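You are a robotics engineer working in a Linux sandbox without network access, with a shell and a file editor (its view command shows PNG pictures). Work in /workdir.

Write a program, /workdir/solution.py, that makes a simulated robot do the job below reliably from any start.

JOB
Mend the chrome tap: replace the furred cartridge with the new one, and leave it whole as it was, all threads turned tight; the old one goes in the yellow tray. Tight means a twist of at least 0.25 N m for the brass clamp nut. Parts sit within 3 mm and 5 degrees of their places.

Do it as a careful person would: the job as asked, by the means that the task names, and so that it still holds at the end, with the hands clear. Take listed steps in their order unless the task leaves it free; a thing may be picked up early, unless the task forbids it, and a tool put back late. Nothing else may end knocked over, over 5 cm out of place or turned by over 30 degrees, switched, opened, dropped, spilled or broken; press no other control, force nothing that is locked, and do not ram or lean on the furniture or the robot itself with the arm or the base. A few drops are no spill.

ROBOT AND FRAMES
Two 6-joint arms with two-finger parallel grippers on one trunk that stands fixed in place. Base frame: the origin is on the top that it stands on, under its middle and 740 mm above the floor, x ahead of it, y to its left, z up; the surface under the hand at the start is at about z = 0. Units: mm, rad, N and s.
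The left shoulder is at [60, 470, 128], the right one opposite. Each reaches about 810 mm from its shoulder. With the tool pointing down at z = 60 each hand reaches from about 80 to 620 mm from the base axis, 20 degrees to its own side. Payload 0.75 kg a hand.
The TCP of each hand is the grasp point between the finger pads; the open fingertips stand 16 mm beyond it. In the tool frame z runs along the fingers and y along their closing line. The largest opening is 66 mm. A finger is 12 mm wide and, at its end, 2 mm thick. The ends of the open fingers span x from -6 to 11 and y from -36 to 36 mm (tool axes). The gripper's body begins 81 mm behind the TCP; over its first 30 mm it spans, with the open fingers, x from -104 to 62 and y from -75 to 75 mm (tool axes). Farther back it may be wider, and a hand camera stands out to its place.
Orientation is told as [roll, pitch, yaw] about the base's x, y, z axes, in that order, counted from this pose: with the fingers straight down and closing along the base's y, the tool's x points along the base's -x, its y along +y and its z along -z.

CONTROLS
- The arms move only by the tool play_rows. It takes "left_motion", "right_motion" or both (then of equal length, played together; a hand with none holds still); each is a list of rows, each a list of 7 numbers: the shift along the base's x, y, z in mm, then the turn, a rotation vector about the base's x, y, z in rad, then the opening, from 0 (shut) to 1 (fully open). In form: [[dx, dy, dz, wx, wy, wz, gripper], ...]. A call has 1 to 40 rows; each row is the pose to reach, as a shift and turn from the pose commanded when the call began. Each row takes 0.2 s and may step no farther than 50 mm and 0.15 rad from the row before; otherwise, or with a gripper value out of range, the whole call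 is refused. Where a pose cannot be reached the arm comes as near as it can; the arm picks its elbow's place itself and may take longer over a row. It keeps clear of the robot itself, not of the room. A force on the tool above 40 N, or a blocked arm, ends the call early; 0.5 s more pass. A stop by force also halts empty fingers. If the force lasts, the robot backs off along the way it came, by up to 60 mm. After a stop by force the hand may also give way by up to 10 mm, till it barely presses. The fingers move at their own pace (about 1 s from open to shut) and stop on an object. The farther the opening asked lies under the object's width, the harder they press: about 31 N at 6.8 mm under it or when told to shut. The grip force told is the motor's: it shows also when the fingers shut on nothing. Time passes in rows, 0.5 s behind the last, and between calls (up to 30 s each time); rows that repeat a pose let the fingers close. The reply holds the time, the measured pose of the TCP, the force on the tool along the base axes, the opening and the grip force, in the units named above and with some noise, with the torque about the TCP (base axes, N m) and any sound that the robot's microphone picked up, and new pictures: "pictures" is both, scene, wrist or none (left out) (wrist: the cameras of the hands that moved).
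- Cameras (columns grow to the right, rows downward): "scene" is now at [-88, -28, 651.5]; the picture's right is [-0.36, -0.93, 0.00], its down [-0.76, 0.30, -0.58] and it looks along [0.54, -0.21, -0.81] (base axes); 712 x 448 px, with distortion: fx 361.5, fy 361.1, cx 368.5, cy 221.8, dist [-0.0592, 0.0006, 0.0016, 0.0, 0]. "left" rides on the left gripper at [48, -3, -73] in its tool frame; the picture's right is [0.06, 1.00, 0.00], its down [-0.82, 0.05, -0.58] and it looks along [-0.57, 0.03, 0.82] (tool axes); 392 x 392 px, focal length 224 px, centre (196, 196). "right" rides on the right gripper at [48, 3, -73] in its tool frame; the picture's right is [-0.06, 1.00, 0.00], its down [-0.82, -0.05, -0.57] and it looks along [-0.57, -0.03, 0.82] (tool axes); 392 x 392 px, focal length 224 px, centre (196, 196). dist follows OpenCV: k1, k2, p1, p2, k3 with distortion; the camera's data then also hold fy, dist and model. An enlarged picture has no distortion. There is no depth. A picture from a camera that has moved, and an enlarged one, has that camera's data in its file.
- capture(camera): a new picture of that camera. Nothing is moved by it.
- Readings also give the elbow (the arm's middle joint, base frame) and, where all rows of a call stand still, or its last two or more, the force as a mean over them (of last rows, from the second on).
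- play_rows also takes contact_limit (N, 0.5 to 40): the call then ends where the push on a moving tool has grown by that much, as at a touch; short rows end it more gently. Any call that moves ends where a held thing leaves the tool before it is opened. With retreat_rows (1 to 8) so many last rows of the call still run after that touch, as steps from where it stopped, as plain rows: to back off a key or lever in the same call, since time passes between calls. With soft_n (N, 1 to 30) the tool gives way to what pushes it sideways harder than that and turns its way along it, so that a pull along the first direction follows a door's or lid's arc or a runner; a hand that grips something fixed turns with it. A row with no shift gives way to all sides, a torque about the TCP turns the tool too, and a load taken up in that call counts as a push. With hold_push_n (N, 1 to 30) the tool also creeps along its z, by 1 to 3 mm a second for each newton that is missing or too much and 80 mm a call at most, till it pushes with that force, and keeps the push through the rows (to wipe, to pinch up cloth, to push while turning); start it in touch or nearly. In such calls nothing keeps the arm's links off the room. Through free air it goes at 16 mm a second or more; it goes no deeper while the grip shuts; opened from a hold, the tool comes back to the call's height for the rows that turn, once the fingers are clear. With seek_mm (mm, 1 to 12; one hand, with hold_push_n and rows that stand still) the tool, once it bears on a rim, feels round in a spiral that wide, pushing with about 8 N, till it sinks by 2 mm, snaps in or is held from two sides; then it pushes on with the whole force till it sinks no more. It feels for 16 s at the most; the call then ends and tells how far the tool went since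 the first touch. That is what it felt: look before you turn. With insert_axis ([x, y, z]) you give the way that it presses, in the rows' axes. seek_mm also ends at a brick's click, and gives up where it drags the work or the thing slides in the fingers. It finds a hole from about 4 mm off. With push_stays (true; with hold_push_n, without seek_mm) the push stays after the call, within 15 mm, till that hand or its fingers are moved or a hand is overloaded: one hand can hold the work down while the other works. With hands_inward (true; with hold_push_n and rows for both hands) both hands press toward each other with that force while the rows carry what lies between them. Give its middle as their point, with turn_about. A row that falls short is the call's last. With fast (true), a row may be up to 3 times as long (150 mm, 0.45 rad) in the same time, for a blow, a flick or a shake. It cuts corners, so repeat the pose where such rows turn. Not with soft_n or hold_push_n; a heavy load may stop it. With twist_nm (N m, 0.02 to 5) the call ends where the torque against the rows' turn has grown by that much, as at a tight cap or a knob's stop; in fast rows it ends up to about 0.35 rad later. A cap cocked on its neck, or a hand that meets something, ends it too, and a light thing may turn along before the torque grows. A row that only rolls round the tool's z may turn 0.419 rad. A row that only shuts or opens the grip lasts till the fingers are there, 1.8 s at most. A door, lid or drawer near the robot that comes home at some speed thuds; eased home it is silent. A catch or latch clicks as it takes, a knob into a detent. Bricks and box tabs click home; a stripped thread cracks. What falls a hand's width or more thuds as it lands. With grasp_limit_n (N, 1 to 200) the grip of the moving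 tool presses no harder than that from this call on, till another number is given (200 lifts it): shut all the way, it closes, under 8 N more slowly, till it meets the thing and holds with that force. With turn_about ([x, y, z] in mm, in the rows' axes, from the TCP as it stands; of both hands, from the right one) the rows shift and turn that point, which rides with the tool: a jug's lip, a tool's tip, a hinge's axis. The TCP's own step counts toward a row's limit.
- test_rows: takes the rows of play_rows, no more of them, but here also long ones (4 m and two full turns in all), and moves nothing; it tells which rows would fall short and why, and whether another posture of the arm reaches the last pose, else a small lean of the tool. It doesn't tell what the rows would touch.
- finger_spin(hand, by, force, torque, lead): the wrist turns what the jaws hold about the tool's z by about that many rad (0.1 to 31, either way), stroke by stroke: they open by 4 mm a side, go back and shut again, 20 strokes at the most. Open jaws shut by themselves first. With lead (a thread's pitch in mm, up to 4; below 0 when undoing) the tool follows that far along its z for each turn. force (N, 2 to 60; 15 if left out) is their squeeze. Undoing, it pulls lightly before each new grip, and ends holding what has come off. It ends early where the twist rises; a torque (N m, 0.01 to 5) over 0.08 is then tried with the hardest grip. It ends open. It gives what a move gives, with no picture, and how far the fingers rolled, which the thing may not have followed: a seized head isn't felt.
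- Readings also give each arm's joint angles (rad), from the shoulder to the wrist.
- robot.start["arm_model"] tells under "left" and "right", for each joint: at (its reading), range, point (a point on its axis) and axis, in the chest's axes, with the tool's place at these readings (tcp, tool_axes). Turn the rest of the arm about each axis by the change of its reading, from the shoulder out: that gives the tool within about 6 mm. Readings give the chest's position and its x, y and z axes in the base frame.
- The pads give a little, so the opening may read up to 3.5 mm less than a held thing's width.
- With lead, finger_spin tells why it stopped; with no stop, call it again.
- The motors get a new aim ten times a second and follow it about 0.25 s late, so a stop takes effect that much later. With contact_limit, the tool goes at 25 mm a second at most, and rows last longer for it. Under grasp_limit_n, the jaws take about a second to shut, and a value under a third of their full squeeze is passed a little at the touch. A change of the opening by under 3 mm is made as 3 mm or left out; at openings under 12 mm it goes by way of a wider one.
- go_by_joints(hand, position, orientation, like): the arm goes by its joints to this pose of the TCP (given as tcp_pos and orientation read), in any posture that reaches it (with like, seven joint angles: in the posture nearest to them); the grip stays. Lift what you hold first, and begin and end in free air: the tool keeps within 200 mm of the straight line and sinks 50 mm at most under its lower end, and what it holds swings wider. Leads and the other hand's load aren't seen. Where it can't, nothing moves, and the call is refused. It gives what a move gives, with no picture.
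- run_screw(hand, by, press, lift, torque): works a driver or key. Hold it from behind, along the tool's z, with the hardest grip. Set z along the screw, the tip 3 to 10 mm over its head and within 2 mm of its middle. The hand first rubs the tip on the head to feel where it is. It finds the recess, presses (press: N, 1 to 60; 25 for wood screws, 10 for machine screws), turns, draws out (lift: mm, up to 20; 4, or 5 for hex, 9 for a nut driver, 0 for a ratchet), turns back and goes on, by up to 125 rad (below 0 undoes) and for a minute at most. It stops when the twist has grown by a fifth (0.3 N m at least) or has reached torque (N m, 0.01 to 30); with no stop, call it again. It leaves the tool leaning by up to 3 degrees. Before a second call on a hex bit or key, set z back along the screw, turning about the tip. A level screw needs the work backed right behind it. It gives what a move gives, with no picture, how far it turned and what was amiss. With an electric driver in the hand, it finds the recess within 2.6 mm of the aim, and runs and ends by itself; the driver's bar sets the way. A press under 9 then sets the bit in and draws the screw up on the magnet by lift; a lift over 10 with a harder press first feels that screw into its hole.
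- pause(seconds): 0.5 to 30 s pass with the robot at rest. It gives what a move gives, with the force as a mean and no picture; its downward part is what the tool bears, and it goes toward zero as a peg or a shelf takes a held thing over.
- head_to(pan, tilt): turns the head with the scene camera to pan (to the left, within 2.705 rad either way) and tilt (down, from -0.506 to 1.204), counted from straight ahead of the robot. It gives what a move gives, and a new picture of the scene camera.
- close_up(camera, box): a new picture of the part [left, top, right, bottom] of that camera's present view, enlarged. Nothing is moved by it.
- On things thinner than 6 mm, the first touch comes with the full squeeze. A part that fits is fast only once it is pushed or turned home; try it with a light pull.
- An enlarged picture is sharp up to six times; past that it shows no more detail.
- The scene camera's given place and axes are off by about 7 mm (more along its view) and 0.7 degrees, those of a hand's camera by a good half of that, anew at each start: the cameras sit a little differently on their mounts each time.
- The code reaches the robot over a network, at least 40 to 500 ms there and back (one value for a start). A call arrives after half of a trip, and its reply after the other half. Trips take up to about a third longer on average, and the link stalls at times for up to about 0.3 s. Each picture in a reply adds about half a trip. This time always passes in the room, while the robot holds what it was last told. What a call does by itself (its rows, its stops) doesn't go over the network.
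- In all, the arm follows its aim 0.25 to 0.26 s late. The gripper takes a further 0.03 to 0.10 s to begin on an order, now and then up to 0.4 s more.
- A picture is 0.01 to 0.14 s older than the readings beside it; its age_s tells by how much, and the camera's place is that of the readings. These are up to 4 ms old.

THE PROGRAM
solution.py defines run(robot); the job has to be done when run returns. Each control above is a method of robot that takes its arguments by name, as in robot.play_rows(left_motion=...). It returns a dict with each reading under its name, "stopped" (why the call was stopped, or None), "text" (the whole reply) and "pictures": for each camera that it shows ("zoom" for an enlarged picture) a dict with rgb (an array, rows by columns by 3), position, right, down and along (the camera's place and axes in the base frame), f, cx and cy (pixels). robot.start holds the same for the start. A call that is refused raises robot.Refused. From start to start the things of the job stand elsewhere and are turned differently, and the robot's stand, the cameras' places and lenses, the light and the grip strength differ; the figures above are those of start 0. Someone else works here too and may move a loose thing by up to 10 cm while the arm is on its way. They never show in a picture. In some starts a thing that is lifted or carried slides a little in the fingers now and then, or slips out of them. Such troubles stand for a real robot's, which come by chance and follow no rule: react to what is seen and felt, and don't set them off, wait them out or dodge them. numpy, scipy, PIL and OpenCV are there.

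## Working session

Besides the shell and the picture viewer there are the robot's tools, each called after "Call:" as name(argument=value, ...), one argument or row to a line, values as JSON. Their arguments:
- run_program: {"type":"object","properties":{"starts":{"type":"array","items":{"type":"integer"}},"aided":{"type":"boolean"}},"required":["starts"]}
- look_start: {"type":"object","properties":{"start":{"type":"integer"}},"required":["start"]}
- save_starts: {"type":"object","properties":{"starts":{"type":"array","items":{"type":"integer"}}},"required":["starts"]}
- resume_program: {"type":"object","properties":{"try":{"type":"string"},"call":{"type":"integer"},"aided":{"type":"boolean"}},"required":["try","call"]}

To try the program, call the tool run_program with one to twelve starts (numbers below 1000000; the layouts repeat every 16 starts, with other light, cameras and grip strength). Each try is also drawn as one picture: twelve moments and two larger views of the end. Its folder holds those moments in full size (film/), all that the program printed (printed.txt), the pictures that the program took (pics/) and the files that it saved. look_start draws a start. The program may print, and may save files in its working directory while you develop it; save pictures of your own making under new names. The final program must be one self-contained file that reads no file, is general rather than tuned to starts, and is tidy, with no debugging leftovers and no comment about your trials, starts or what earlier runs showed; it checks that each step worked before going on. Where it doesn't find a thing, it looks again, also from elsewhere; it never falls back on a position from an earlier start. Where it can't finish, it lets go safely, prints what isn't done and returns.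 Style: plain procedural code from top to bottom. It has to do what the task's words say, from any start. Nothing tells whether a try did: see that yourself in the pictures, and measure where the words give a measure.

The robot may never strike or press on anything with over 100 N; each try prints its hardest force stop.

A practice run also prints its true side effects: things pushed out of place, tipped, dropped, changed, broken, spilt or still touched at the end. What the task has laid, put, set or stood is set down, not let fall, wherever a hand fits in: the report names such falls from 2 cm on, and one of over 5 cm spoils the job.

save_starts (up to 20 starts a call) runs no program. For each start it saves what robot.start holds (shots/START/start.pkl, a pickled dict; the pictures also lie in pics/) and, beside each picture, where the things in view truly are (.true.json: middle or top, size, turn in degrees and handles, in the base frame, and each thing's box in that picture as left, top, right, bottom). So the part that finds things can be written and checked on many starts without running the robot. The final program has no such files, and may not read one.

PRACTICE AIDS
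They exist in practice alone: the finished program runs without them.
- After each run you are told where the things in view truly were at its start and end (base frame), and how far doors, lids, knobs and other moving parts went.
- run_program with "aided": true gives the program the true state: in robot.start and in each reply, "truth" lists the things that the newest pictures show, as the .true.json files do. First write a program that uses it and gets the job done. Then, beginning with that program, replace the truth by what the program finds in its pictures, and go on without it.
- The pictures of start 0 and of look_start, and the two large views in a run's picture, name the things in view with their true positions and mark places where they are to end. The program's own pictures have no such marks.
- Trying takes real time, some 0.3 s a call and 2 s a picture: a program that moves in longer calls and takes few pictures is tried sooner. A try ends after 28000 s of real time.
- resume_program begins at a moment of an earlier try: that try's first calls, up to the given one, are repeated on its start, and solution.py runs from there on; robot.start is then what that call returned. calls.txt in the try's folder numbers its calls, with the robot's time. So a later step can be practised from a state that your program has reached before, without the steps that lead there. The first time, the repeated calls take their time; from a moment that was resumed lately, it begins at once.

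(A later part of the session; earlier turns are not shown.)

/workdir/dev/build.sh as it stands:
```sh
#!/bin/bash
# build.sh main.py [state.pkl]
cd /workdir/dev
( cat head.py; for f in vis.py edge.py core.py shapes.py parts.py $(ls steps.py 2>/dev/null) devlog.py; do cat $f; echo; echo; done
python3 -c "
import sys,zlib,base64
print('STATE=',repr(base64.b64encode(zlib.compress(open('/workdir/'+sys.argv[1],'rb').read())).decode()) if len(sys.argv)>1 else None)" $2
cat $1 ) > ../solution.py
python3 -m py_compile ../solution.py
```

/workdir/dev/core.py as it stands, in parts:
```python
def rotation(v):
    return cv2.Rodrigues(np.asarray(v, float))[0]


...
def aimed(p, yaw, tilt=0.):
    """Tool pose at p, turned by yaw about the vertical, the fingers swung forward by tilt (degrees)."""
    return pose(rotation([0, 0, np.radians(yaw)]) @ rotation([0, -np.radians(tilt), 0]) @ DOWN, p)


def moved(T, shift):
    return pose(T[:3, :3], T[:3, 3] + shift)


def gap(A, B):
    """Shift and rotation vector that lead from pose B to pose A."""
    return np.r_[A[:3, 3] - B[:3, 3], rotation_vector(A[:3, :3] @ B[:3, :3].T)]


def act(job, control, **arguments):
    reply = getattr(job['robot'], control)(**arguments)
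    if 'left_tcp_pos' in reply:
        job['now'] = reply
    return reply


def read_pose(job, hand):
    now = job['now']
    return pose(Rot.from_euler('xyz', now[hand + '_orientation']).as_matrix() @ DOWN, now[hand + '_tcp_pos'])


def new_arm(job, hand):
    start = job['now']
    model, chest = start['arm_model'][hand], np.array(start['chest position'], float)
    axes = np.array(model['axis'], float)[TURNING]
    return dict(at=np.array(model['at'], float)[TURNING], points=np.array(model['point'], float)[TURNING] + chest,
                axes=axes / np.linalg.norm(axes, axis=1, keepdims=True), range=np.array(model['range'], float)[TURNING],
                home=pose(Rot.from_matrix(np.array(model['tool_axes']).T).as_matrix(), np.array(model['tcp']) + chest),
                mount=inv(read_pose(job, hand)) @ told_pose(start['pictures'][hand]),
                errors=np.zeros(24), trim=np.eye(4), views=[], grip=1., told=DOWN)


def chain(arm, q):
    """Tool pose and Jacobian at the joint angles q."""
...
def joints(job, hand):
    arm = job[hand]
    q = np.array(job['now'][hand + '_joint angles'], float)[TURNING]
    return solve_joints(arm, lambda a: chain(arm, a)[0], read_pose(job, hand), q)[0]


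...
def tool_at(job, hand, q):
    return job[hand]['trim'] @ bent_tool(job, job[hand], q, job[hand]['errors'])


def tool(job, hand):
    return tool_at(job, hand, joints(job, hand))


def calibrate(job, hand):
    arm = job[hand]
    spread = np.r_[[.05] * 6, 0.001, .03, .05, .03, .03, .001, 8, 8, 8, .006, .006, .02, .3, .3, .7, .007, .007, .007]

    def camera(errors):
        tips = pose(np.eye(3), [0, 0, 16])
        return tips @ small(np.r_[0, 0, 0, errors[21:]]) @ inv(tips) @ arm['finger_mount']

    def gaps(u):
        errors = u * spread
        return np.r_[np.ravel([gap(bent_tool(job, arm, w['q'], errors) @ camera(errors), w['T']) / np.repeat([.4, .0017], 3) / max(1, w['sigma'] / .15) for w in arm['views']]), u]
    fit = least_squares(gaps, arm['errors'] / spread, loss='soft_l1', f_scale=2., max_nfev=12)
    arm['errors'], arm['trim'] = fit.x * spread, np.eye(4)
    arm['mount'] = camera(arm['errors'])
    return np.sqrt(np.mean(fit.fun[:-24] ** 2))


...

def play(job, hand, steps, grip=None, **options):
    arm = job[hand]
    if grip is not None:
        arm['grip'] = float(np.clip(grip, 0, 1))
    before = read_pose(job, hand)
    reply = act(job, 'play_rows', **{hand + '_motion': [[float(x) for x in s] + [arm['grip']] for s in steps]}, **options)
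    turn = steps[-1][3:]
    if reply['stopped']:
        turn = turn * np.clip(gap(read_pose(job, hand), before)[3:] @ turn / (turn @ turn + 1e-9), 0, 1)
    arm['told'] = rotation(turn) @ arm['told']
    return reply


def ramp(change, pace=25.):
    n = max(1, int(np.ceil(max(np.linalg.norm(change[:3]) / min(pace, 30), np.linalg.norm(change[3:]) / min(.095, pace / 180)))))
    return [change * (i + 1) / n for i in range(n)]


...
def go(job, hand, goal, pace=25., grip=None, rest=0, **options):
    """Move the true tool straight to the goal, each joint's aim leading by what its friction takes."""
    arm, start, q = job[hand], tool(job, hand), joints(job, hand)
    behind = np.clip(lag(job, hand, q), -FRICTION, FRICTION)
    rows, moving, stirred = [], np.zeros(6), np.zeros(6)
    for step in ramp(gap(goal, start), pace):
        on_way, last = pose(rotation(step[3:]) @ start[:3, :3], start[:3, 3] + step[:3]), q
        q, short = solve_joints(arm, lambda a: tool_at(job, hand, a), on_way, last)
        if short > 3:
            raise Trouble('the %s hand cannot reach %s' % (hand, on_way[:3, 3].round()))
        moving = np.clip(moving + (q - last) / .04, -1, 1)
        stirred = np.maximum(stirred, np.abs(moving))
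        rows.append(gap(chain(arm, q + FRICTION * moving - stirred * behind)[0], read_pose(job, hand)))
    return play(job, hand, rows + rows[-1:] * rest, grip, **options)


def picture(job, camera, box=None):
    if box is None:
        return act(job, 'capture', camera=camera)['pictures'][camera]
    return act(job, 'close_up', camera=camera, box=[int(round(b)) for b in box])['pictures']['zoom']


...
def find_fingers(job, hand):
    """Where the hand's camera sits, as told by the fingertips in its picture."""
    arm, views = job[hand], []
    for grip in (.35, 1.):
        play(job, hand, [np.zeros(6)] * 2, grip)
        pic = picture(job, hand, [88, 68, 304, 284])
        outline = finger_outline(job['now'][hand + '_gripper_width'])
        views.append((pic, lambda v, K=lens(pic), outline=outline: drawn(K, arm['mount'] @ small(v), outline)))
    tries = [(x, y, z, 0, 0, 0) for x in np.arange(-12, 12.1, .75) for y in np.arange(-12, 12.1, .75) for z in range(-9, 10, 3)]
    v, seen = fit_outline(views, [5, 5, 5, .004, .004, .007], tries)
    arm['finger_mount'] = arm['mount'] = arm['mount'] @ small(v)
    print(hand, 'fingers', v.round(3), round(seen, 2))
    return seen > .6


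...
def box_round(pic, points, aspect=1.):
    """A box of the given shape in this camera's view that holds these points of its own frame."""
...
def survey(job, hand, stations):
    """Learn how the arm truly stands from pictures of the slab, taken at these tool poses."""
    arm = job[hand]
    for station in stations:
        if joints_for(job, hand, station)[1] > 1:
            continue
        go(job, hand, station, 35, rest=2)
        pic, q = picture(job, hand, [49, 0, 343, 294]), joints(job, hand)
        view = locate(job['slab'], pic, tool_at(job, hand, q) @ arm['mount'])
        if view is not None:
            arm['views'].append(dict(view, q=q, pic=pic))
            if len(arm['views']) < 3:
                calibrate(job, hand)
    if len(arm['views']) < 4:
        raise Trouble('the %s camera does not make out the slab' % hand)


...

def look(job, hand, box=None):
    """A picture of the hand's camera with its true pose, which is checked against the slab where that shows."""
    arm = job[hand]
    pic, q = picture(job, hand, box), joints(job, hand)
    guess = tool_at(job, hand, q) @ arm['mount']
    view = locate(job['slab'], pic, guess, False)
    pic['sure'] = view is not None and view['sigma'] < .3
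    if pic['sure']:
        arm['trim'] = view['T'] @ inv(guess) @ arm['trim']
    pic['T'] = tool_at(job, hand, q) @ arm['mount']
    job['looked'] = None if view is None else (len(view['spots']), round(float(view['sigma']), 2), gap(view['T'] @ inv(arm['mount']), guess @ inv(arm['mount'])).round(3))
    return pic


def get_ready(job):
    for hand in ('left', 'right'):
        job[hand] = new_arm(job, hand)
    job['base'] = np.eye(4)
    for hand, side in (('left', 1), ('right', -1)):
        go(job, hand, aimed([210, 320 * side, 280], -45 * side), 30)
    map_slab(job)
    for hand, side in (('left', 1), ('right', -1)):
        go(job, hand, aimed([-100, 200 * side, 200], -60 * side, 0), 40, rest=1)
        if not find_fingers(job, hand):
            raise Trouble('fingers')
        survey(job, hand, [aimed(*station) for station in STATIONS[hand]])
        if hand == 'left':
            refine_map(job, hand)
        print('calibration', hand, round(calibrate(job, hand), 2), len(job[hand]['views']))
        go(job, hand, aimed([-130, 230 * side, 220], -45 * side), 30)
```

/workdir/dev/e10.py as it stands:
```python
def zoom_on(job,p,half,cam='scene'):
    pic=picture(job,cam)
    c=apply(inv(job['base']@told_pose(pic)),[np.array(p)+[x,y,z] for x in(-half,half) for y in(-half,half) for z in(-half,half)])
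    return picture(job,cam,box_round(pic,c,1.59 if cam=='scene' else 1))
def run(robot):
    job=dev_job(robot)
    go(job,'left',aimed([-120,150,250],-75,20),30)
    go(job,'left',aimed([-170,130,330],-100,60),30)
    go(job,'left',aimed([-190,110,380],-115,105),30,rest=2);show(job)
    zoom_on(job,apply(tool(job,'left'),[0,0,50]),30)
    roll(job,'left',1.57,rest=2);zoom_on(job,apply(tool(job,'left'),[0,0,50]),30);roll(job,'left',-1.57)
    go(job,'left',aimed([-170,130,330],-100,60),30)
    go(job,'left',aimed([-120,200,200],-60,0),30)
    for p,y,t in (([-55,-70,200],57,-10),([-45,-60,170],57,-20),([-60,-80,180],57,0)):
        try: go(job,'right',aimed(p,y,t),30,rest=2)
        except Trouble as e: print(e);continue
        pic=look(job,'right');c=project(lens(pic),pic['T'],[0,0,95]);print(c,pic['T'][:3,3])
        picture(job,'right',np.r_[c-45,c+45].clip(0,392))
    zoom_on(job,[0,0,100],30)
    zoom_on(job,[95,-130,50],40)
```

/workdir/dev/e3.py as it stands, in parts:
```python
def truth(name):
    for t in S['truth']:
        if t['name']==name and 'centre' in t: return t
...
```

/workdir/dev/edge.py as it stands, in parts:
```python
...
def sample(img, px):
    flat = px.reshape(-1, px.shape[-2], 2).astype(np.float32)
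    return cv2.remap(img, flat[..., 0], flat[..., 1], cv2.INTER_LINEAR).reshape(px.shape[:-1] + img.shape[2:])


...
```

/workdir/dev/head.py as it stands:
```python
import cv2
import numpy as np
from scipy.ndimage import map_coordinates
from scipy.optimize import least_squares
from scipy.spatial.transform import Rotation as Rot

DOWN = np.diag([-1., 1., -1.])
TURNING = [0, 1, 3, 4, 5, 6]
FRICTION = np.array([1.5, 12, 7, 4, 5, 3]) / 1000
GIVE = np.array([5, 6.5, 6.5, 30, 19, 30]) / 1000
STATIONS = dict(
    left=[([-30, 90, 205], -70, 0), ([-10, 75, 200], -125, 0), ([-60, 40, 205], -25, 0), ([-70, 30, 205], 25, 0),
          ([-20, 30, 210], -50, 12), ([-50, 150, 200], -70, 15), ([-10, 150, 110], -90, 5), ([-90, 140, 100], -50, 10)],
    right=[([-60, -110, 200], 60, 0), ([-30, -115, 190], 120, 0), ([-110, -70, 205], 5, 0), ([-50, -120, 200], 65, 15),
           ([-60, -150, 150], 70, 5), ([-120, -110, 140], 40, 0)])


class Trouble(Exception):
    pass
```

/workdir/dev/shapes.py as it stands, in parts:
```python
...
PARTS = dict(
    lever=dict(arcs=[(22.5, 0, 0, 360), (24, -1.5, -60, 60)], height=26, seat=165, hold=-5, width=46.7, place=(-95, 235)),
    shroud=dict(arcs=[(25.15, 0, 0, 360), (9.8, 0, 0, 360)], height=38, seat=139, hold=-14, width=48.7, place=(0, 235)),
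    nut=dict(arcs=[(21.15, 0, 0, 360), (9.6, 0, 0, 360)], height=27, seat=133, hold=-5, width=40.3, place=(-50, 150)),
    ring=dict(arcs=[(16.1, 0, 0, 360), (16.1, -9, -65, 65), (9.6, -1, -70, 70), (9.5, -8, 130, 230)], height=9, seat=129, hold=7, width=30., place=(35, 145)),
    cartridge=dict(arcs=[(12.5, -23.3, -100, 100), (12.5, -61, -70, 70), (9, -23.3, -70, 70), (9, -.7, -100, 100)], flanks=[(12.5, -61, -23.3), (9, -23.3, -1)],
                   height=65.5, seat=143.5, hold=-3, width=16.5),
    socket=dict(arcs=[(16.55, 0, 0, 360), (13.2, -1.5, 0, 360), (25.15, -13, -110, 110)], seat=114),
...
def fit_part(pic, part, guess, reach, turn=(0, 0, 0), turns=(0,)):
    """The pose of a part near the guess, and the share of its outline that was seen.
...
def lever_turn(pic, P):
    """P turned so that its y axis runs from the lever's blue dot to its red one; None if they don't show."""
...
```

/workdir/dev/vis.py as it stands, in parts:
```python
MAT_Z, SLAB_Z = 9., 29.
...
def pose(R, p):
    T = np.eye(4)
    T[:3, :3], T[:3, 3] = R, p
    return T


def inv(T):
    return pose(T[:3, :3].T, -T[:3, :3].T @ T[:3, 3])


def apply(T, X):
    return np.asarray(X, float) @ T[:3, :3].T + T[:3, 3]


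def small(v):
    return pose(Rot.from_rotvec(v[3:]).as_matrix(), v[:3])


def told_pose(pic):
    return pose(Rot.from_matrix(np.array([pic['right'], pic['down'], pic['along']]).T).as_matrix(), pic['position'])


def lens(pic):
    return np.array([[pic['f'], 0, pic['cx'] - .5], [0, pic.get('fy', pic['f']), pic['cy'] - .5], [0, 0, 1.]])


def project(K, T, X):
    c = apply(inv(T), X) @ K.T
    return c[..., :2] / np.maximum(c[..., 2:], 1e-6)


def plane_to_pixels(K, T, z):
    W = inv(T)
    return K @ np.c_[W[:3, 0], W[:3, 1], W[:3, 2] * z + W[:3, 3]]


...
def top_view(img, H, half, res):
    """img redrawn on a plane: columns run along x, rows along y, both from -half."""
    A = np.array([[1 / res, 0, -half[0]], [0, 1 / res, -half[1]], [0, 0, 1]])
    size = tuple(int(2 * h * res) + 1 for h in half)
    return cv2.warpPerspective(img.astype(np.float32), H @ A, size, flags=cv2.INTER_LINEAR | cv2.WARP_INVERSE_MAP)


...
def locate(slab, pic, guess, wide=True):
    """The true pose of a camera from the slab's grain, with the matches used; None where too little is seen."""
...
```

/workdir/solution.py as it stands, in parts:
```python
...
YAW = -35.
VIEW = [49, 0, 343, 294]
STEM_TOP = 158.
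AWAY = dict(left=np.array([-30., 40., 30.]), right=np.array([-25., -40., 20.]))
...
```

View /workdir/pics/a.png

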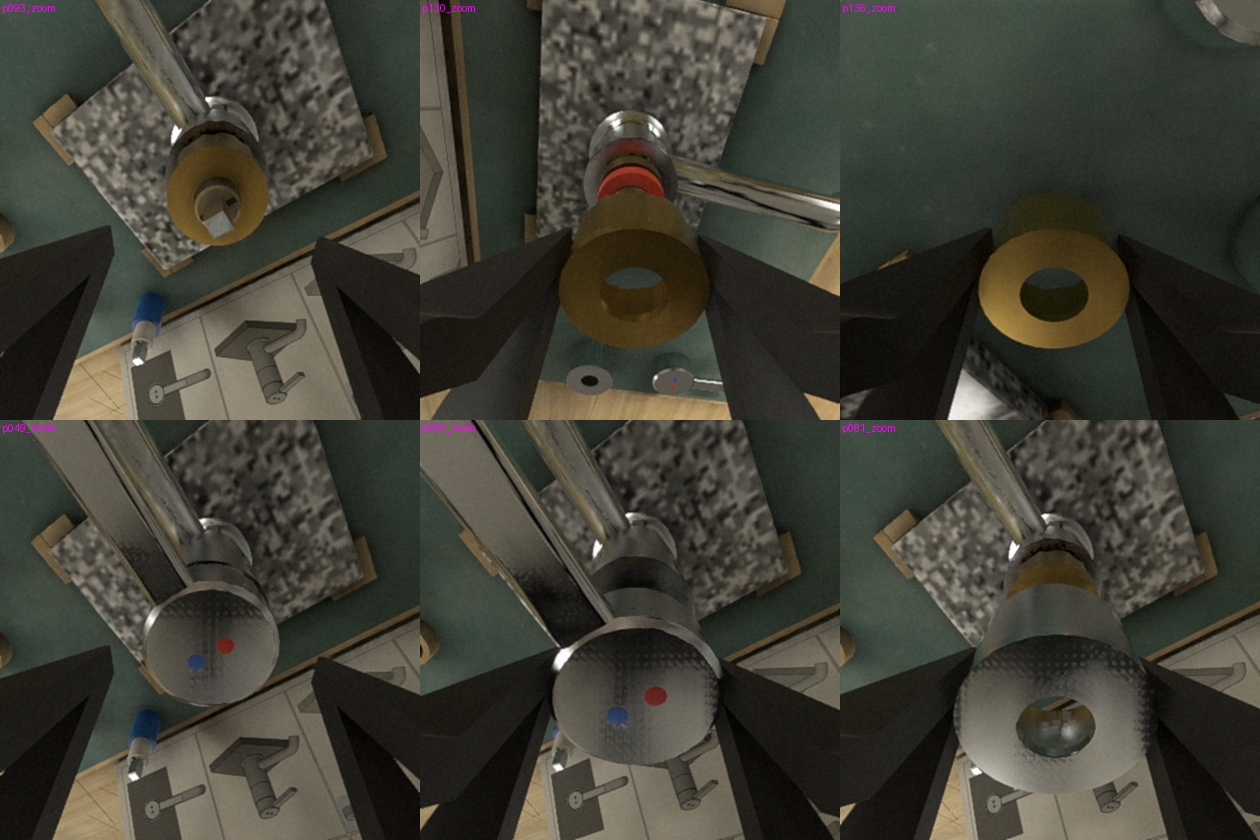

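```bash
cd /workdir/dev; mkdir -p old; cp steps.py parts.py core.py devlog.py shapes.py old/; mv t[0-9]*.py e[0-9].py e10.py old/
python3 - <<'E'
import re
s=open('core.py').read()
a=s.index("def play(job");b=s.index("def ramp(")
s=s[:a]+'''def play(job, hand, steps, grip=None, **options):
    arm = job[hand]
    if grip is not None:
        arm['grip'] = float(grip)
    reply = act(job, 'play_rows', **{hand + '_motion': [[float(x) for x in s] + [arm['grip']] for s in steps]}, **options)
    arm['axis'] = read_pose(job, hand)[:3, 2] if 'the measured one' in reply['text'] else rotation(steps[-1][3:]) @ arm['axis']
    return reply


'''+s[b:]
s=s.replace("grip=1., told=DOWN)","grip=1., axis=DOWN[:, 2], load=None)")
s=s.replace("if short > 3:","if short > 8:")
s=s.replace("    print(hand, 'fingers', v.round(3), round(seen, 2))\n","")
s=s.replace("        print('calibration', hand, round(calibrate(job, hand), 2), len(job[hand]['views']))\n","        calibrate(job, hand)\n")
a=s.index("def look(job");b=s.index("def get_ready(")
s=s[:a]+'''def look(job, hand, box=VIEW):
    """A picture of the hand's camera with its true pose, which is checked against the slab where that shows."""
    arm = job[hand]
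    pic, q = picture(job, hand, box), joints(job, hand)
    guess = tool_at(job, hand, q) @ arm['mount']
    view = locate(job['slab'], pic, guess, False) if box is VIEW else None
    if view is not None and view['sigma'] < .3:
        arm['trim'] = view['T'] @ inv(guess) @ arm['trim']
    pic['T'] = tool_at(job, hand, q) @ arm['mount']
    return pic


'''+s[b:]
s=s.replace("picture(job, hand, [49, 0, 343, 294])","picture(job, hand, VIEW)")
s=s.replace("        go(job, hand, aimed([-130, 230 * side, 220], -45 * side), 30)","        go(job, hand, rest_pose(hand), 30)")
open('core.py','w').write(s)
s=open('head.py').read()
s=s.replace("STATIONS =","VIEW = [49, 0, 343, 294]\nSTATIONS =")
s=s.replace("class Trouble(Exception):\n    pass\n","class Trouble(Exception):\n    pass\n\n\nclass Slipped(Trouble):\n    pass\n")
open('head.py','w').write(s)
s=open('shapes.py').read()
s=s.replace("width=46.7, place","width=46.7, meets=184, push=15, place").replace("width=48.7, place","width=48.7, meets=171, push=12, place").replace("width=40.3, place","width=40.3, meets=162, push=8, place").replace("hold=7, width=30., place","hold=8, width=30., meets=167, push=8, place").replace("hold=-3, width=16.5)","hold=-3, width=16.5, meets=179, push=6)")
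open('shapes.py','w').write(s)
E
cat > parts.py <<'E'
PADS = 4.
YAW = -35.
STEM_TOP = 158.
AWAY = dict(left=np.array([-30., 40., 30.]), right=np.array([-25., -40., 20.]))


def rest_pose(hand):
    return aimed([-130, 230, 220], -45) if hand == 'left' else aimed([-130, -330, 230], 30)


def upright(xy, z, turn=0.):
    return pose(rotation([0, 0, np.radians(turn)]), [xy[0], xy[1], z])


def at_height(T, z):
    return moved(T, [0, 0, z - T[2, 3]])


def heading(T):
    return np.degrees(np.arctan2(-T[0, 1], T[1, 1]))


def over(xy, z, yaw, tilt=0., pads=PADS):
    """Tool pose that has the middle of the pads over xy."""
    return aimed([xy[0], xy[1], z], yaw, tilt) @ pose(np.eye(3), [-pads, 0, 0])


def holding(name, P, yaw, tilt=0.):
    """The tool pose that grips the part standing at P."""
    return over(P[:2, 3], P[2, 3] + PARTS[name]['hold'], yaw, tilt, 0 if name == 'nut' else PADS)


def grip(job, hand, opening):
    if opening:
        job[hand]['load'] = None
    play(job, hand, [np.zeros(6)], opening)
    return job['now'][hand + '_gripper_width']


def settle(job, hand, goal, within=1.5):
    for _ in range(4):
        miss = gap(goal, tool(job, hand))
        if np.linalg.norm(miss[:2]) < within and abs(miss[2]) < 1.7 * within and np.linalg.norm(miss[3:]) < .025:
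            return
        go(job, hand, goal)


def approach(job, hand, goal, step=14.):
    """Go straight up or down to the goal in short legs, righting the course after each."""
    for leg in range(int(np.ceil(abs(tool(job, hand)[2, 3] - goal[2, 3]) / step)), 0, -1):
        rest = (tool(job, hand)[2, 3] - goal[2, 3]) * (leg - 1) / leg
        go(job, hand, moved(goal, [0, 0, rest]), 7)


def push_down(job, hand, force, rows=10, **options):
    q = joints(job, hand)
    down = chain(job[hand], q)[0][:3, :3] @ tool_at(job, hand, q)[:3, :3].T @ [0, 0, -1]
    return play(job, hand, [np.zeros(6)] * rows, hold_push_n=force, insert_axis=down.tolist(), **options)


def roll(job, angle, pitch=0., pace=.4, **options):
    """Turn the left hand's last joint alone, anticlockwise from above, following a thread of this pitch."""
    up = -job['left']['axis']
    n = int(np.ceil(abs(angle) / pace))
    return play(job, 'left', [np.r_[up * pitch / (2 * np.pi), up] * angle * (i + 1) / n for i in range(n)], **options)


def wind_to(job, angle):
    """Roll the open left hand till its last joint reads angle; a wobble on the way shows where that joint's axis lies."""
    arm, whole = job['left'], angle - joints(job, 'left')[5]
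    legs = int(np.ceil(abs(whole) / 3.2))
    for _ in range(legs):
        before = read_pose(job, 'left')[:3, 2]
        roll(job, whole / legs)
        wobble = read_pose(job, 'left')[:3, 2] - before
        if np.linalg.norm(wobble) > .025 and abs(whole) > 1.5:
            R = rotation(-arm['axis'] * whole / legs)
            axis = arm['axis'] + R @ np.linalg.pinv(R - np.eye(3), 1e-3) @ wobble
            arm['axis'] = axis / np.linalg.norm(axis)


def take_hold(job, hand, name, P):
    """Shut the fingers on the part that stands at P; true if they have it."""
    arm = job[hand]
    width = grip(job, hand, 0)
    T = tool(job, hand)
    arm['load'], arm['held'] = name, inv(T) @ upright(P[:2, 3], P[2, 3], heading(T))
    arm['held'][1, 3] = 0
    arm['keyed'] = arm['held']
    return abs(width - PARTS[name]['width']) < 3


def check_hold(job, hand):
    name = job[hand]['load']
    if 'left the tool' in job['now']['text'] or job['now'][hand + '_gripper_width'] < PARTS[name]['width'] - 6:
        raise Slipped('the %s slipped out of the fingers' % name)


def see_held(job, hand):
    """Measure how the part lies in the fingers."""
    check_hold(job, hand)
    arm = job[hand]
    pic, part = look(job, hand), PARTS[arm['load']]
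    T = tool(job, hand)
    fits = [fit_part(pic, part, T @ arm['held'], (10, 2, 10), (.02, .1, 0))]
    if fits[0][1] < .7:
        fits += [fit_part(pic, part, T @ arm['held'] @ small([0, 0, 0, 0, lean, 0]), (12, 2, 14), (.02, .1, 0)) for lean in (-.15, .15, -.3, .3)]
    P, seen = max(fits, key=lambda fit: fit[1])
    if seen > .55:
        keyed = lever_turn(pic, P) if arm['load'] == 'lever' else P
        arm['keyed'] = inv(T) @ (P @ inv(arm['held']) @ arm['keyed'] if keyed is None else keyed)
        arm['held'] = inv(T) @ P
    return pic


def part_at(job, hand):
    return tool(job, hand) @ job[hand]['keyed']


def carry(job, hand, P, pace=25., **options):
    go(job, hand, P @ inv(job[hand]['keyed']), pace, **options)
    check_hold(job, hand)


def line_up(job, hand, target):
    for _ in range(2):
        for _ in range(3):
            carry(job, hand, target, 7)
            if np.linalg.norm(gap(target, part_at(job, hand))[:2]) < .9:
                break
        see_held(job, hand)
        if np.linalg.norm(gap(target, part_at(job, hand))[:2]) < 1.3:
            return


def push_home(job, hand, turn, slack):
    """Lower the held part over the tap's axis till its top is within slack of its seat."""
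    name = job[hand]['load']
    part = PARTS[name]
    for feeling in (dict(), dict(seek_mm=3), dict(seek_mm=4), dict(seek_mm=5)):
        line_up(job, hand, upright(job['axis'], part['meets'] + 4, turn))
        push_down(job, hand, part['push'], 20, **feeling)
        see_held(job, hand)
        if part_at(job, hand)[2, 3] < part['seat'] + slack:
            return
    raise Trouble('the %s does not go down on to the tap' % name)


def let_go(job, hand):
    grip(job, hand, 1)
    approach(job, hand, at_height(tool(job, hand), 188), 25)


def come_over_tap(job):
    above = over(job['axis'], 190, YAW)
    go(job, 'left', moved(above, AWAY['left']), 30, 1.)
    go(job, 'left', above, 20, rest=1)


def leave_tap(job, hand='left'):
    go(job, hand, moved(tool(job, hand), AWAY[hand]), 12)


def see_on_tap(job, name, reach=(4, 4, 0)):
    P, seen = fit_part(look(job, 'left'), PARTS[name], upright(job['axis'], PARTS[name]['seat']), reach)
    return P if seen > .55 else None


def see_on_mat(job, hand, name, xy, reach):
    P, seen = fit_part(look(job, hand), PARTS[name], upright(xy, MAT_Z + PARTS[name]['height']), (reach, reach, 0))
    return P if seen > .6 else None


def see_stem(job):
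    """The pose of the cartridge in the tap, its y axis along the dark bar on its neck."""
    wide = look(job, 'left')
    guess = upright(job['axis'], 145.5)
    middle = project(lens(wide), wide['T'], guess[:3, 3]) * 294 / 392 + VIEW[:2]
    pic = look(job, 'left', np.r_[middle - 65, middle + 65])
    P, seen = fit_part(pic, PARTS['stem'], guess, (2, 2, 5), (0, 0, .05), range(0, 90, 6))
    eye = apply(inv(P), pic['T'][:3, 3])
    spots = np.array([(0, 6.3 * np.sign(eye[1]), 0), (6.3 * np.sign(eye[0]), 0, 0)])
    light = sample(cv2.blur(pic['rgb'].astype(np.float32), (5, 5)), project(lens(pic), pic['T'], apply(P, spots))).sum(1)
    return P @ small([0, 0, 0, 0, 0, np.pi / 2 * (light[1] < light[0])])


def scene_view(job, low, high):
    """An enlarged picture from the scene camera of the box between two corners."""
    corners = np.stack(np.meshgrid(*zip(low, high)), -1).reshape(-1, 3)
    pic = picture(job, 'scene', box_round(job['overview'], apply(inv(job['base'] @ told_pose(job['overview'])), corners), 1.59))
    pic['T'] = job['base'] @ told_pose(pic)
    return pic


def patch(pic, z, colour):
    """The largest patch on the mat whose colour passes the test, as points on the level plane at z."""
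    middle, half = np.array([-40., 0.]), np.array([175., 330.])
    top = np.log(cv2.GaussianBlur(top_view(pic['rgb'], plane_to_pixels(lens(pic), moved(pic['T'], np.r_[-middle, 0]), z), half, 1), (0, 0), 1) + 8)
    contours = cv2.findContours(colour(*top.transpose(2, 0, 1)).astype(np.uint8), cv2.RETR_EXTERNAL, cv2.CHAIN_APPROX_NONE)[0]
    best = max(contours, key=cv2.contourArea, default=None)
    return (None, 0) if best is None else ((best[:, 0] - half + middle).astype(np.float32), cv2.contourArea(best))


def bearing(job, hand, xy):
    """The direction from the hand's shoulder to a place, in degrees."""
    x, y = np.array(xy) - apply(job['base'], job[hand]['points'][0])[:2]
    return np.degrees(np.arctan2(y, x))
E
cat > steps.py <<'E'
def regrip_nut(job, top, angle):
    """Open, wind the last joint to angle and take the nut again."""
    P = upright(job['axis'], top)
    grip(job, 'left', .85)
    settle(job, 'left', holding('nut', P, heading(tool(job, 'left'))), 2.5)
    wind_to(job, angle)
    settle(job, 'left', holding('nut', P, heading(tool(job, 'left'))))
    if not take_hold(job, 'left', 'nut', P):
        raise Trouble('the fingers do not get hold of the nut')


def unscrew(job):
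    for stroke in range(8):
        regrip_nut(job, PARTS['nut']['seat'] + min(1.25 * stroke, 4.5), -2.6)
        roll(job, 5.2, 1.5)
        if stroke >= 3:
            here = tool(job, 'left')
            go(job, 'left', moved(here, [0, 0, 9]), 5)
            see_held(job, 'left')
            if part_at(job, 'left')[2, 3] > 141:
                return
            go(job, 'left', here, 5)
    raise Trouble('the nut does not come off its thread')


def take_off(job, name):
    part = PARTS[name]
    come_over_tap(job)
    P = see_on_tap(job, name)
    if P is None:
        raise Trouble('the %s is not to be seen on the tap' % name)
    if name in ('shroud', 'nut'):
        job['axis'] = P[:2, 3]
    approach(job, 'left', holding(name, P, YAW))
    if name == 'nut':
        unscrew(job)
    else:
        settle(job, 'left', holding(name, P, YAW))
        if not take_hold(job, 'left', name, P):
            raise Slipped('the fingers missed the ' + name)
    if name == 'lever':
        play(job, 'left', ramp(np.array([0, 0, 26., 0, 0, 0]), 13))
    else:
        above = at_height(part_at(job, 'left'), STEM_TOP + part['height'] + 11)
        above[:2, 3] = job['axis']
        approach(job, 'left', above @ inv(job['left']['keyed']))
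    see_held(job, 'left')
    leave_tap(job)


def set_down(job, name):
    part = PARTS[name]
    turn = 0 if name == 'lever' else YAW
    if name == 'nut':
        roll(job, np.radians((YAW - heading(tool(job, 'left'))) % 360 - 360))
    P = upright(part['place'], MAT_Z + part['height'], turn)
    carry(job, 'left', upright([-30, 110], 165 + part['height'], turn), 30)
    carry(job, 'left', moved(P, [0, 0, 70]), 30)
    carry(job, 'left', moved(P, [0, 0, 18]), 15, rest=1)
    see_held(job, 'left')
    push_down(job, 'left', 3)
    job['places'][name] = part_at(job, 'left')[:2, 3]
    grip(job, 'left', 1)
    go(job, 'left', moved(tool(job, 'left'), [0, 0, 70]), 20)
    go(job, 'left', over([-30, 110], 200, YAW), 30)


def fetch(job, name):
    xy = job['places'][name]
    go(job, 'left', over([-30, 110], 200, YAW), 30, 1.)
    go(job, 'left', over(xy, 120, YAW), 30, rest=1)
    P = see_on_mat(job, 'left', name, xy, 30)
    if P is not None:
        go(job, 'left', moved(holding(name, P, YAW), [0, 0, 40]), 15, rest=1)
        P = see_on_mat(job, 'left', name, P[:2, 3], 10)
    if P is None:
        raise Trouble('the %s is not where it was put' % name)
    approach(job, 'left', holding(name, P, YAW))
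    settle(job, 'left', holding(name, P, YAW))
    if not take_hold(job, 'left', name, P):
        raise Slipped('the fingers missed the ' + name)
    go(job, 'left', moved(tool(job, 'left'), [0, 0, 50]), 15, rest=1)
    see_held(job, 'left')


def put_on(job, name):
    part = PARTS[name]
    turn = 0 if name == 'lever' else YAW
    clear = upright(job['axis'], STEM_TOP + part['height'] + 13, turn)
    carry(job, 'left', upright([-30, 110], 165 + part['height'], turn), 30)
    carry(job, 'left', moved(clear, AWAY['left']), 30)
    carry(job, 'left', clear, 12, rest=1)
    see_held(job, 'left')
    if clear[2, 3] > part['meets'] + 25:
        carry(job, 'left', at_height(clear, (clear[2, 3] + part['meets'] + 4) / 2), 7)
    push_home(job, 'left', turn, dict(ring=3, nut=8, shroud=6, lever=12)[name])


def tighten(job):
    turned = 0.
    for stroke in range(10):
        start = joints(job, 'left')[5]
        fast = turned < 9
        reply = roll(job, -min(start + 2.6, 5.2 if fast else 3.9), 1.5, .4 if fast else .1, twist_nm=.25)
        turned += start - joints(job, 'left')[5]
        if reply['stopped'] and turned > 9:
            break
        regrip_nut(job, max(133, 137.5 - turned / 4.19), 2.6)
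    else:
        raise Trouble('the nut does not run down its thread')
    for attempt in range(4):
        regrip_nut(job, 133, .5 + .13 * attempt)
        if roll(job, -.5, pace=.025, twist_nm=.35)['stopped']:
            return
    raise Trouble('the nut does not come tight')


def press_lever(job):
    grip(job, 'left', 0)
    go(job, 'left', over(job['axis'], 190, YAW), 10)
    push_down(job, 'left', 28, 15)
    go(job, 'left', over(job['axis'], 195, YAW), 10)
    grip(job, 'left', 1)


def survey_right_side(job):
    pic = scene_view(job, (-215, -320, 9), (130, -80, 60))
    edge, area = patch(pic, 32, lambda r, g, b: (b - r > .7) & (b - g > .15))
    job['places']['cartridge'] = edge.mean(0).astype(float)
    edge, area = patch(pic, 39, lambda r, g, b: (g - b > .9) & (r - b > 1))
    middle, size, angle = cv2.minAreaRect(edge)
    job['tray'], seen = fit_part(pic, PARTS['tray'], upright(middle, 39, angle), (20, 20, 0), (0, 0, .05), np.r_[-10:11:4, 80:101:4])


def true_up(job, pic, name):
    """Correct the right arm's place by where its picture shows a part of the tap."""
    known = upright(job['axis'], PARTS[name]['seat'])
    P, seen = fit_part(pic, PARTS[name], known, (5, 5, 5), (0, 0, .03 * (name == 'stem')))
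    if seen > .45:
        job['right']['trim'] = moved(job['right']['trim'], known[:3, 3] - P[:3, 3])
    return seen > .45


def take_old(job):
    yaw = bearing(job, 'right', job['axis'])
    P = upright(job['axis'], PARTS['cartridge']['seat'])
    above = over(job['axis'], 190, yaw, 35)
    go(job, 'right', moved(above, 2 * AWAY['right']), 30, 1.)
    go(job, 'right', above, 20, rest=1)
    if not true_up(job, look(job, 'right'), 'stem'):
        raise Trouble('the old cartridge is not to be seen in the tap')
    approach(job, 'right', holding('cartridge', P, yaw, 35))
    settle(job, 'right', holding('cartridge', P, yaw, 35))
    if not take_hold(job, 'right', 'cartridge', P):
        raise Slipped('the fingers missed the old cartridge')
    approach(job, 'right', moved(tool(job, 'right'), [0, 0, 52]))
    see_held(job, 'right')
    leave_tap(job, 'right')


def lying_in(tray):
    return upright(tray[:2, 3], 50.5, 110) @ small([16, 0, 0, 0, np.radians(65), 0])


def lay_in_tray(job):
    carry(job, 'right', upright([-100, -150], 190, 70), 30)
    carry(job, 'right', moved(lying_in(job['tray']), [0, 0, 75]), 30, rest=1)
    see_held(job, 'right')
    P, seen = fit_part(look(job, 'right', None), PARTS['tray'], job['tray'], (20, 20, 0), (0, 0, .05))
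    if seen < .35:
        raise Trouble('the tray is not where it was')
    carry(job, 'right', moved(lying_in(P), [0, 0, 25]), 12)
    carry(job, 'right', moved(lying_in(P), [0, 0, 10]), 8)
    push_down(job, 'right', 2, 8)
    grip(job, 'right', .55)
    go(job, 'right', moved(tool(job, 'right'), [0, 0, 90]), 15, rest=1)


def fetch_new(job):
    xy = job['places']['cartridge']
    yaw = bearing(job, 'right', xy)
    go(job, 'right', over(xy, 170, yaw, 28), 30, 1.)
    go(job, 'right', over(xy, 125, yaw, 28), 20, rest=1)
    P = see_on_mat(job, 'right', 'cartridge', xy, 25)
    if P is not None:
        approach(job, 'right', holding('cartridge', P, yaw, 28))
        P = see_on_mat(job, 'right', 'cartridge', P[:2, 3], 5)
    if P is None:
        raise Trouble('the new cartridge is not where it was')
    settle(job, 'right', holding('cartridge', P, yaw, 28), 1.2)
    if not take_hold(job, 'right', 'cartridge', P):
        raise Slipped('the fingers missed the new cartridge')
    go(job, 'right', moved(tool(job, 'right'), [0, 0, 50]), 12, rest=1)
    see_held(job, 'right')


def put_in(job):
    yaw = bearing(job, 'right', job['axis'])
    clear = upright(job['axis'], PARTS['cartridge']['meets'] + 15, yaw)
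    carry(job, 'right', moved(clear, 2 * AWAY['right']), 30)
    carry(job, 'right', clear, 15, rest=1)
    true_up(job, see_held(job, 'right'), 'socket')
    push_home(job, 'right', yaw, 9)
    let_go(job, 'right')
    leave_tap(job, 'right')
    go(job, 'right', rest_pose('right'), 30)


def turn_home(job):
    """Turn the new cartridge till its tongue drops into the slot."""
    come_over_tap(job)
    for attempt in range(6):
        P = see_stem(job)
        off = (heading(P) + 90) % 180 - 90
        if P[2, 3] < 146 and abs(off) < 3 + attempt:
            leave_tap(job)
            return
        goal = over(job['axis'], P[2, 3] - 3, YAW, pads=0)
        approach(job, 'left', goal)
        settle(job, 'left', goal, 1.2)
        grip(job, 'left', 0)
        roll(job, np.radians(-off), pace=.2)
        push_down(job, 'left', 4, 6)
        let_go(job, 'left')
        go(job, 'left', over(job['axis'], 188, YAW), 15, rest=1)
    raise Trouble('the new cartridge does not drop into its slot')
E
cat > devlog.py <<'E'
import json, pickle, base64, zlib, traceback
np.set_printoptions(precision=3,suppress=True,linewidth=200)
JOB={}
class Logger:
    def __init__(s,robot,n=0):
        s.robot=robot;s.start=robot.start;s.Refused=robot.Refused;s.n=n-1;s.job=None;s.truth={};s.note('start',{},robot.start)
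    def note(s,name,kw,r):
        s.n+=1
        d={k:v for k,v in r.items() if k!='pictures'}
        for c,p in r.get('pictures',{}).items():
            cv2.imwrite('p%03d_%s.png'%(s.n,c),p['rgb'][:,:,::-1]); d.setdefault('pics',{})[c]={k:v for k,v in p.items() if k!='rgb'}
        tr=r.get('truth') or []
        if r.get('pictures'): s.truth={}
        for t in (tr['things'] if isinstance(tr,dict) else tr):
            if 'centre' in t: s.truth[t['name']]=t
        x={}
        j=s.job
        if j and 'left' in j and 'right' in j and 'base' in j:
            old=j['now']
            if 'left_tcp_pos' in r: j['now']=r
            for h in('left','right'): x[h]=tool(j,h);x[h+'_mount']=j[h]['mount']
            j['now']=old
        extra=[l[:110] for l in r.get('text','').split('\n') if l.startswith(('heard','stopped','left hand','right hand'))]
        if extra: say('!!',*extra)
        with open('log.jsonl','a') as f: f.write(json.dumps(dict(n=s.n,call=name,kw=kw,r=d,x=x),default=lambda o:np.array(o).tolist())+'\n')
        return r
    def __getattr__(s,name):
        return lambda **kw: s.note(name,kw,getattr(s.robot,name)(**kw))
def say(*a):
    with open('dev.txt','a') as f: print(JOB['robot'].n if JOB else 0,*a,file=f)
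def show(job,t='',h='left'):
    r=job['now'];T=tool(job,h);e=np.degrees(Rot.from_matrix(T[:3,:3]@DOWN).as_euler('xyz'))
    say(t,'p',T[:3,3].round(1),'o',e.round(1),'F',r[h+'_contact_force'],'Tz',r[h+'_wrist_torque'][2],'w',r[h+'_gripper_width'],'q6 %.2f'%r[h+'_joint angles'][-1])
def save_state(job):
    j={k:v for k,v in job.items() if k not in('robot','now')}
    for h in('left','right'): j[h]=dict(j[h],pic=None,views=[{k:v for k,v in w.items() if k!='pic'} for w in j[h]['views']])
    j['n']=job['robot'].n
    pickle.dump(j,open('state_%d.pkl'%job['robot'].n,'wb'))
def dev_job(robot):
    old=pickle.loads(zlib.decompress(base64.b64decode(STATE))) if STATE else {}
    robot=Logger(robot,old.pop('n',0));job=JOB;job.update(robot=robot,now=robot.start,axis=np.zeros(2),places={})
    job.update(old)
    robot.job=job
    return job
def truths(*names):
    return ' '.join('%s %s y%d t%d'%(k.split()[0][:3] if 'cartr' in k else '',[int(c) for c in t['centre']],t['yaw'],t['tilt']) for k,t in JOB['robot'].truth.items() if any(n in k for n in names))
def hook(name,before=None,after=None):
    if name not in globals(): return
    f=globals()[name]
    def g(*a,**k):
        if before: before(*a,**k)
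        r=f(*a,**k)
        if after: after(r,*a,**k)
        return r
    globals()[name]=g
def _fit(r,pic,part,guess,reach,*a,**k):
    name=[k for k,v in PARTS.items() if v is part];name=name[0] if name else '?';P=r[0]
    say('  fit',name,tuple(reach),P[:3,3].round(1),'lean',np.degrees(P[:2,2]).round(1),'seen %.2f'%r[1],'| T',truths(dict(socket='body',stem='cartr').get(name,name)))
hook('fit_part',after=_fit)
hook('see_held',after=lambda r,job,h:say('  held',job[h]['held'][:3,3].round(1),'yaw %.1f'%heading(part_at(job,h))))
hook('see_stem',after=lambda r,job:say('  stem yaw %.1f'%heading(r)))
hook('take_hold',after=lambda r,job,h,n,P:show(job,'grip '+n,h))
hook('push_down',after=lambda r,job,h,f,*a,**k:show(job,'push %s %s'%(f,k or ''),h))
hook('roll',after=lambda r,job,a,*b,**k:(job['now']['left_gripper_width']<50) and show(job,'roll %.2f'%a))
hook('calibrate',after=lambda r,job,h:len(job[h]['views'])>3 and say('calibration',h,round(r,2),len(job[h]['views'])))
hook('fit_outline',after=lambda r,views,*a,**k:len(views)==2 and say('fingers',r[0].round(3),round(r[1],2)))
for _n in 'take_off set_down fetch put_on tighten press_lever take_old lay_in_tray fetch_new put_in turn_home survey_right_side'.split():
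    hook(_n,before=lambda job,*a,_n=_n,**k:(say('==',_n,*a),save_state(job)))
E
cat > m1.py <<'E'
def run(robot):
    job=dev_job(robot)
    try:
        get_ready(job)
        survey_right_side(job)
        for name in ('lever','shroud','nut','ring'):
            take_off(job,name);set_down(job,name)
        go(job,'left',rest_pose('left'),30)
        take_old(job);lay_in_tray(job);fetch_new(job);put_in(job);turn_home(job)
        for name in ('ring','nut','shroud','lever'):
            fetch(job,name);put_on(job,name)
            if name=='nut': tighten(job)
            let_go(job,'left');go(job,'left',over(job['axis'],190,YAW),15,rest=1)
            see_on_tap(job,name,(2,2,8))
            if name=='lever': press_lever(job);see_on_tap(job,name,(2,2,8))
            leave_tap(job)
        go(job,'left',rest_pose('left'),30)
        print('done')
    except Exception as e:
        say(traceback.format_exc()[-600:]);print('FAILED',job['robot'].n,repr(e))
        picture(job,'scene')
E
./build.sh m1.py
```

```text
(no output)
```

Call:
run_program(
  starts=[2,5,7,12],
  aided=true,
)

```text
start 2: the program ran to its end; ended at 527 s after 384 calls; force stops 0; side effects: tp lever is still touched; picture: runs/026_start2/film.png
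truly, at the start (base frame, mm): new cartridge middle [485.0, -90.0, 49.0], turned -7.0 degrees; chrome shroud middle [390.0, 40.0, 120.0], turned -90.0 degrees; chrome tap lever middle [357.0, 40.0, 152.0], turned -90.0 degrees; yellow tray top [250.0, -175.0, 13.0], turned -90.0 degrees; yellow tray middle [250.0, -175.0, 24.0], turned -90.0 degrees; mixer tap body middle [344.0, 40.0, 62.0], turned -90.0 degrees; green work shorts middle [111.0, 795.0, 33.0], its own corners (two of the hem, then the upper outer ends) [[59.0, 803.0, 1.0], [64.0, 686.0, 1.0], [172.0, 672.0, 3.0], [199.0, 821.0, 3.0]], the middle of its top edge [127.0, 716.0, 1.0], 18% lying open; plumbing job board middle [350.0, 40.0, 14.0], turned -90.0 degrees; tap leaflet middle [620.0, 40.0, 133.0], turned -90.0 degrees
truly, at the end (base frame, mm): chrome shroud middle [390.0, 40.0, 121.0], turned -91.0 degrees; chrome tap lever middle [357.0, 43.0, 177.0], turned -90.0 degrees; furred cartridge middle [262.0, -182.0, 26.0], turned 20.0 degrees; yellow tray top [250.0, -175.0, 13.0], turned -90.0 degrees; mixer tap body middle [344.0, 40.0, 62.0], turned -90.0 degrees; plumbing job board middle [350.0, 40.0, 14.0], turned -90.0 degrees; tap leaflet middle [620.0, 40.0, 133.0], turned -90.0 degrees; yellow tray middle [250.0, -175.0, 24.0], turned -90.0 degrees
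FAILED 383 Trouble('the left hand cannot reach [  3.  -2. 183.]')

start 5: the program ran to its end; ended at 583 s after 418 calls; force stops 0; side effects: none; picture: runs/026_start5/film.png
truly, at the start (base frame, mm): new cartridge middle [370.0, -169.0, 49.0], turned -136.0 degrees; chrome shroud middle [290.0, -10.0, 120.0], turned -90.0 degrees; chrome tap lever middle [257.0, -10.0, 152.0], turned -90.0 degrees; yellow tray top [150.0, -225.0, 13.0], turned -90.0 degrees; mixer tap body middle [244.0, -10.0, 62.0], turned -90.0 degrees; yellow tray middle [150.0, -225.0, 24.0], turned -90.0 degrees; plumbing job board middle [250.0, -10.0, 14.0], turned -90.0 degrees; tap leaflet middle [520.0, -10.0, 133.0], turned -90.0 degrees
truly, at the end (base frame, mm): new cartridge middle [290.0, -10.0, 118.0], turned -88.0 degrees; brass clamp nut middle [290.0, -9.0, 119.0], turned -90.0 degrees; chrome shroud middle [290.0, -9.0, 121.0], turned -83.0 degrees; chrome tap lever middle [171.0, 107.0, 25.0], turned 41.0 degrees; furred cartridge middle [142.0, -236.0, 26.0], turned -158.0 degrees; yellow tray top [150.0, -225.0, 13.0], turned -90.0 degrees; yellow tray middle [150.0, -225.0, 24.0], turned -90.0 degrees; mixer tap body middle [243.0, -9.0, 62.0], turned -90.0 degrees; plumbing job board middle [250.0, -10.0, 14.0], turned -90.0 degrees; tap leaflet middle [520.0, -10.0, 133.0], turned -90.0 degrees
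done

start 7: the program ran to its end; ended at 396 s after 234 calls; force stops 0; side effects: none; picture: runs/026_start7/film.png
truly, at the start (base frame, mm): new cartridge middle [358.0, -104.0, 49.0], turned -118.0 degrees; chrome shroud middle [390.0, 40.0, 120.0], turned -90.0 degrees; chrome tap lever middle [357.0, 40.0, 152.0], turned -90.0 degrees; yellow tray top [250.0, -175.0, 13.0], turned -90.0 degrees; yellow tray middle [250.0, -175.0, 24.0], turned -90.0 degrees; mixer tap body middle [344.0, 40.0, 62.0], turned -90.0 degrees; plumbing job board middle [350.0, 40.0, 14.0], turned -90.0 degrees; tap leaflet middle [620.0, 40.0, 133.0], turned -90.0 degrees
truly, at the end (base frame, mm): new cartridge middle [390.0, 40.0, 118.0], turned -87.0 degrees; red thrust ring middle [464.0, 249.0, 14.0], turned -59.0 degrees; brass clamp nut middle [339.0, 192.0, 23.0], turned -116.0 degrees; chrome shroud middle [390.0, 276.0, 28.0], turned -90.0 degrees; chrome tap lever middle [260.0, 279.0, 22.0], turned -92.0 degrees; furred cartridge middle [245.0, -186.0, 26.0], turned -165.0 degrees; yellow tray top [250.0, -175.0, 13.0], turned -90.0 degrees; mixer tap body middle [343.0, 41.0, 62.0], turned -90.0 degrees; plumbing job board middle [350.0, 40.0, 14.0], turned -90.0 degrees; tap leaflet middle [620.0, 40.0, 133.0], turned -90.0 degrees; yellow tray middle [250.0, -175.0, 24.0], turned -90.0 degrees
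FAILED 233 Trouble('the ring is not where it was put')

start 12: the program ran to its end; ended at 648 s after 385 calls; force stops 0; side effects: none; picture: runs/026_start12/film.png
truly, at the start (base frame, mm): new cartridge middle [358.0, -132.0, 49.0], turned -4.0 degrees; chrome shroud middle [290.0, 40.0, 120.0], turned -90.0 degrees; chrome tap lever middle [257.0, 40.0, 152.0], turned -90.0 degrees; yellow tray top [150.0, -175.0, 13.0], turned -90.0 degrees; mixer tap body middle [244.0, 40.0, 62.0], turned -90.0 degrees; plumbing job board middle [250.0, 40.0, 14.0], turned -90.0 degrees; tap leaflet middle [524.0, 37.0, 133.0], turned -91.0 degrees; yellow tray middle [150.0, -175.0, 24.0], turned -90.0 degrees
truly, at the end (base frame, mm): new cartridge middle [290.0, 41.0, 118.0], turned 89.0 degrees; chrome shroud middle [290.0, 41.0, 120.0], turned -90.0 degrees; chrome tap lever middle [257.0, 44.0, 152.0], turned -96.0 degrees; furred cartridge middle [155.0, -185.0, 26.0], turned 19.0 degrees; yellow tray top [150.0, -175.0, 13.0], turned -90.0 degrees; yellow tray middle [150.0, -175.0, 24.0], turned -90.0 degrees; mixer tap body middle [244.0, 41.0, 62.0], turned -90.0 degrees; plumbing job board middle [250.0, 40.0, 14.0], turned -90.0 degrees; tap leaflet middle [524.0, 37.0, 133.0], turned -91.0 degrees
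done
```

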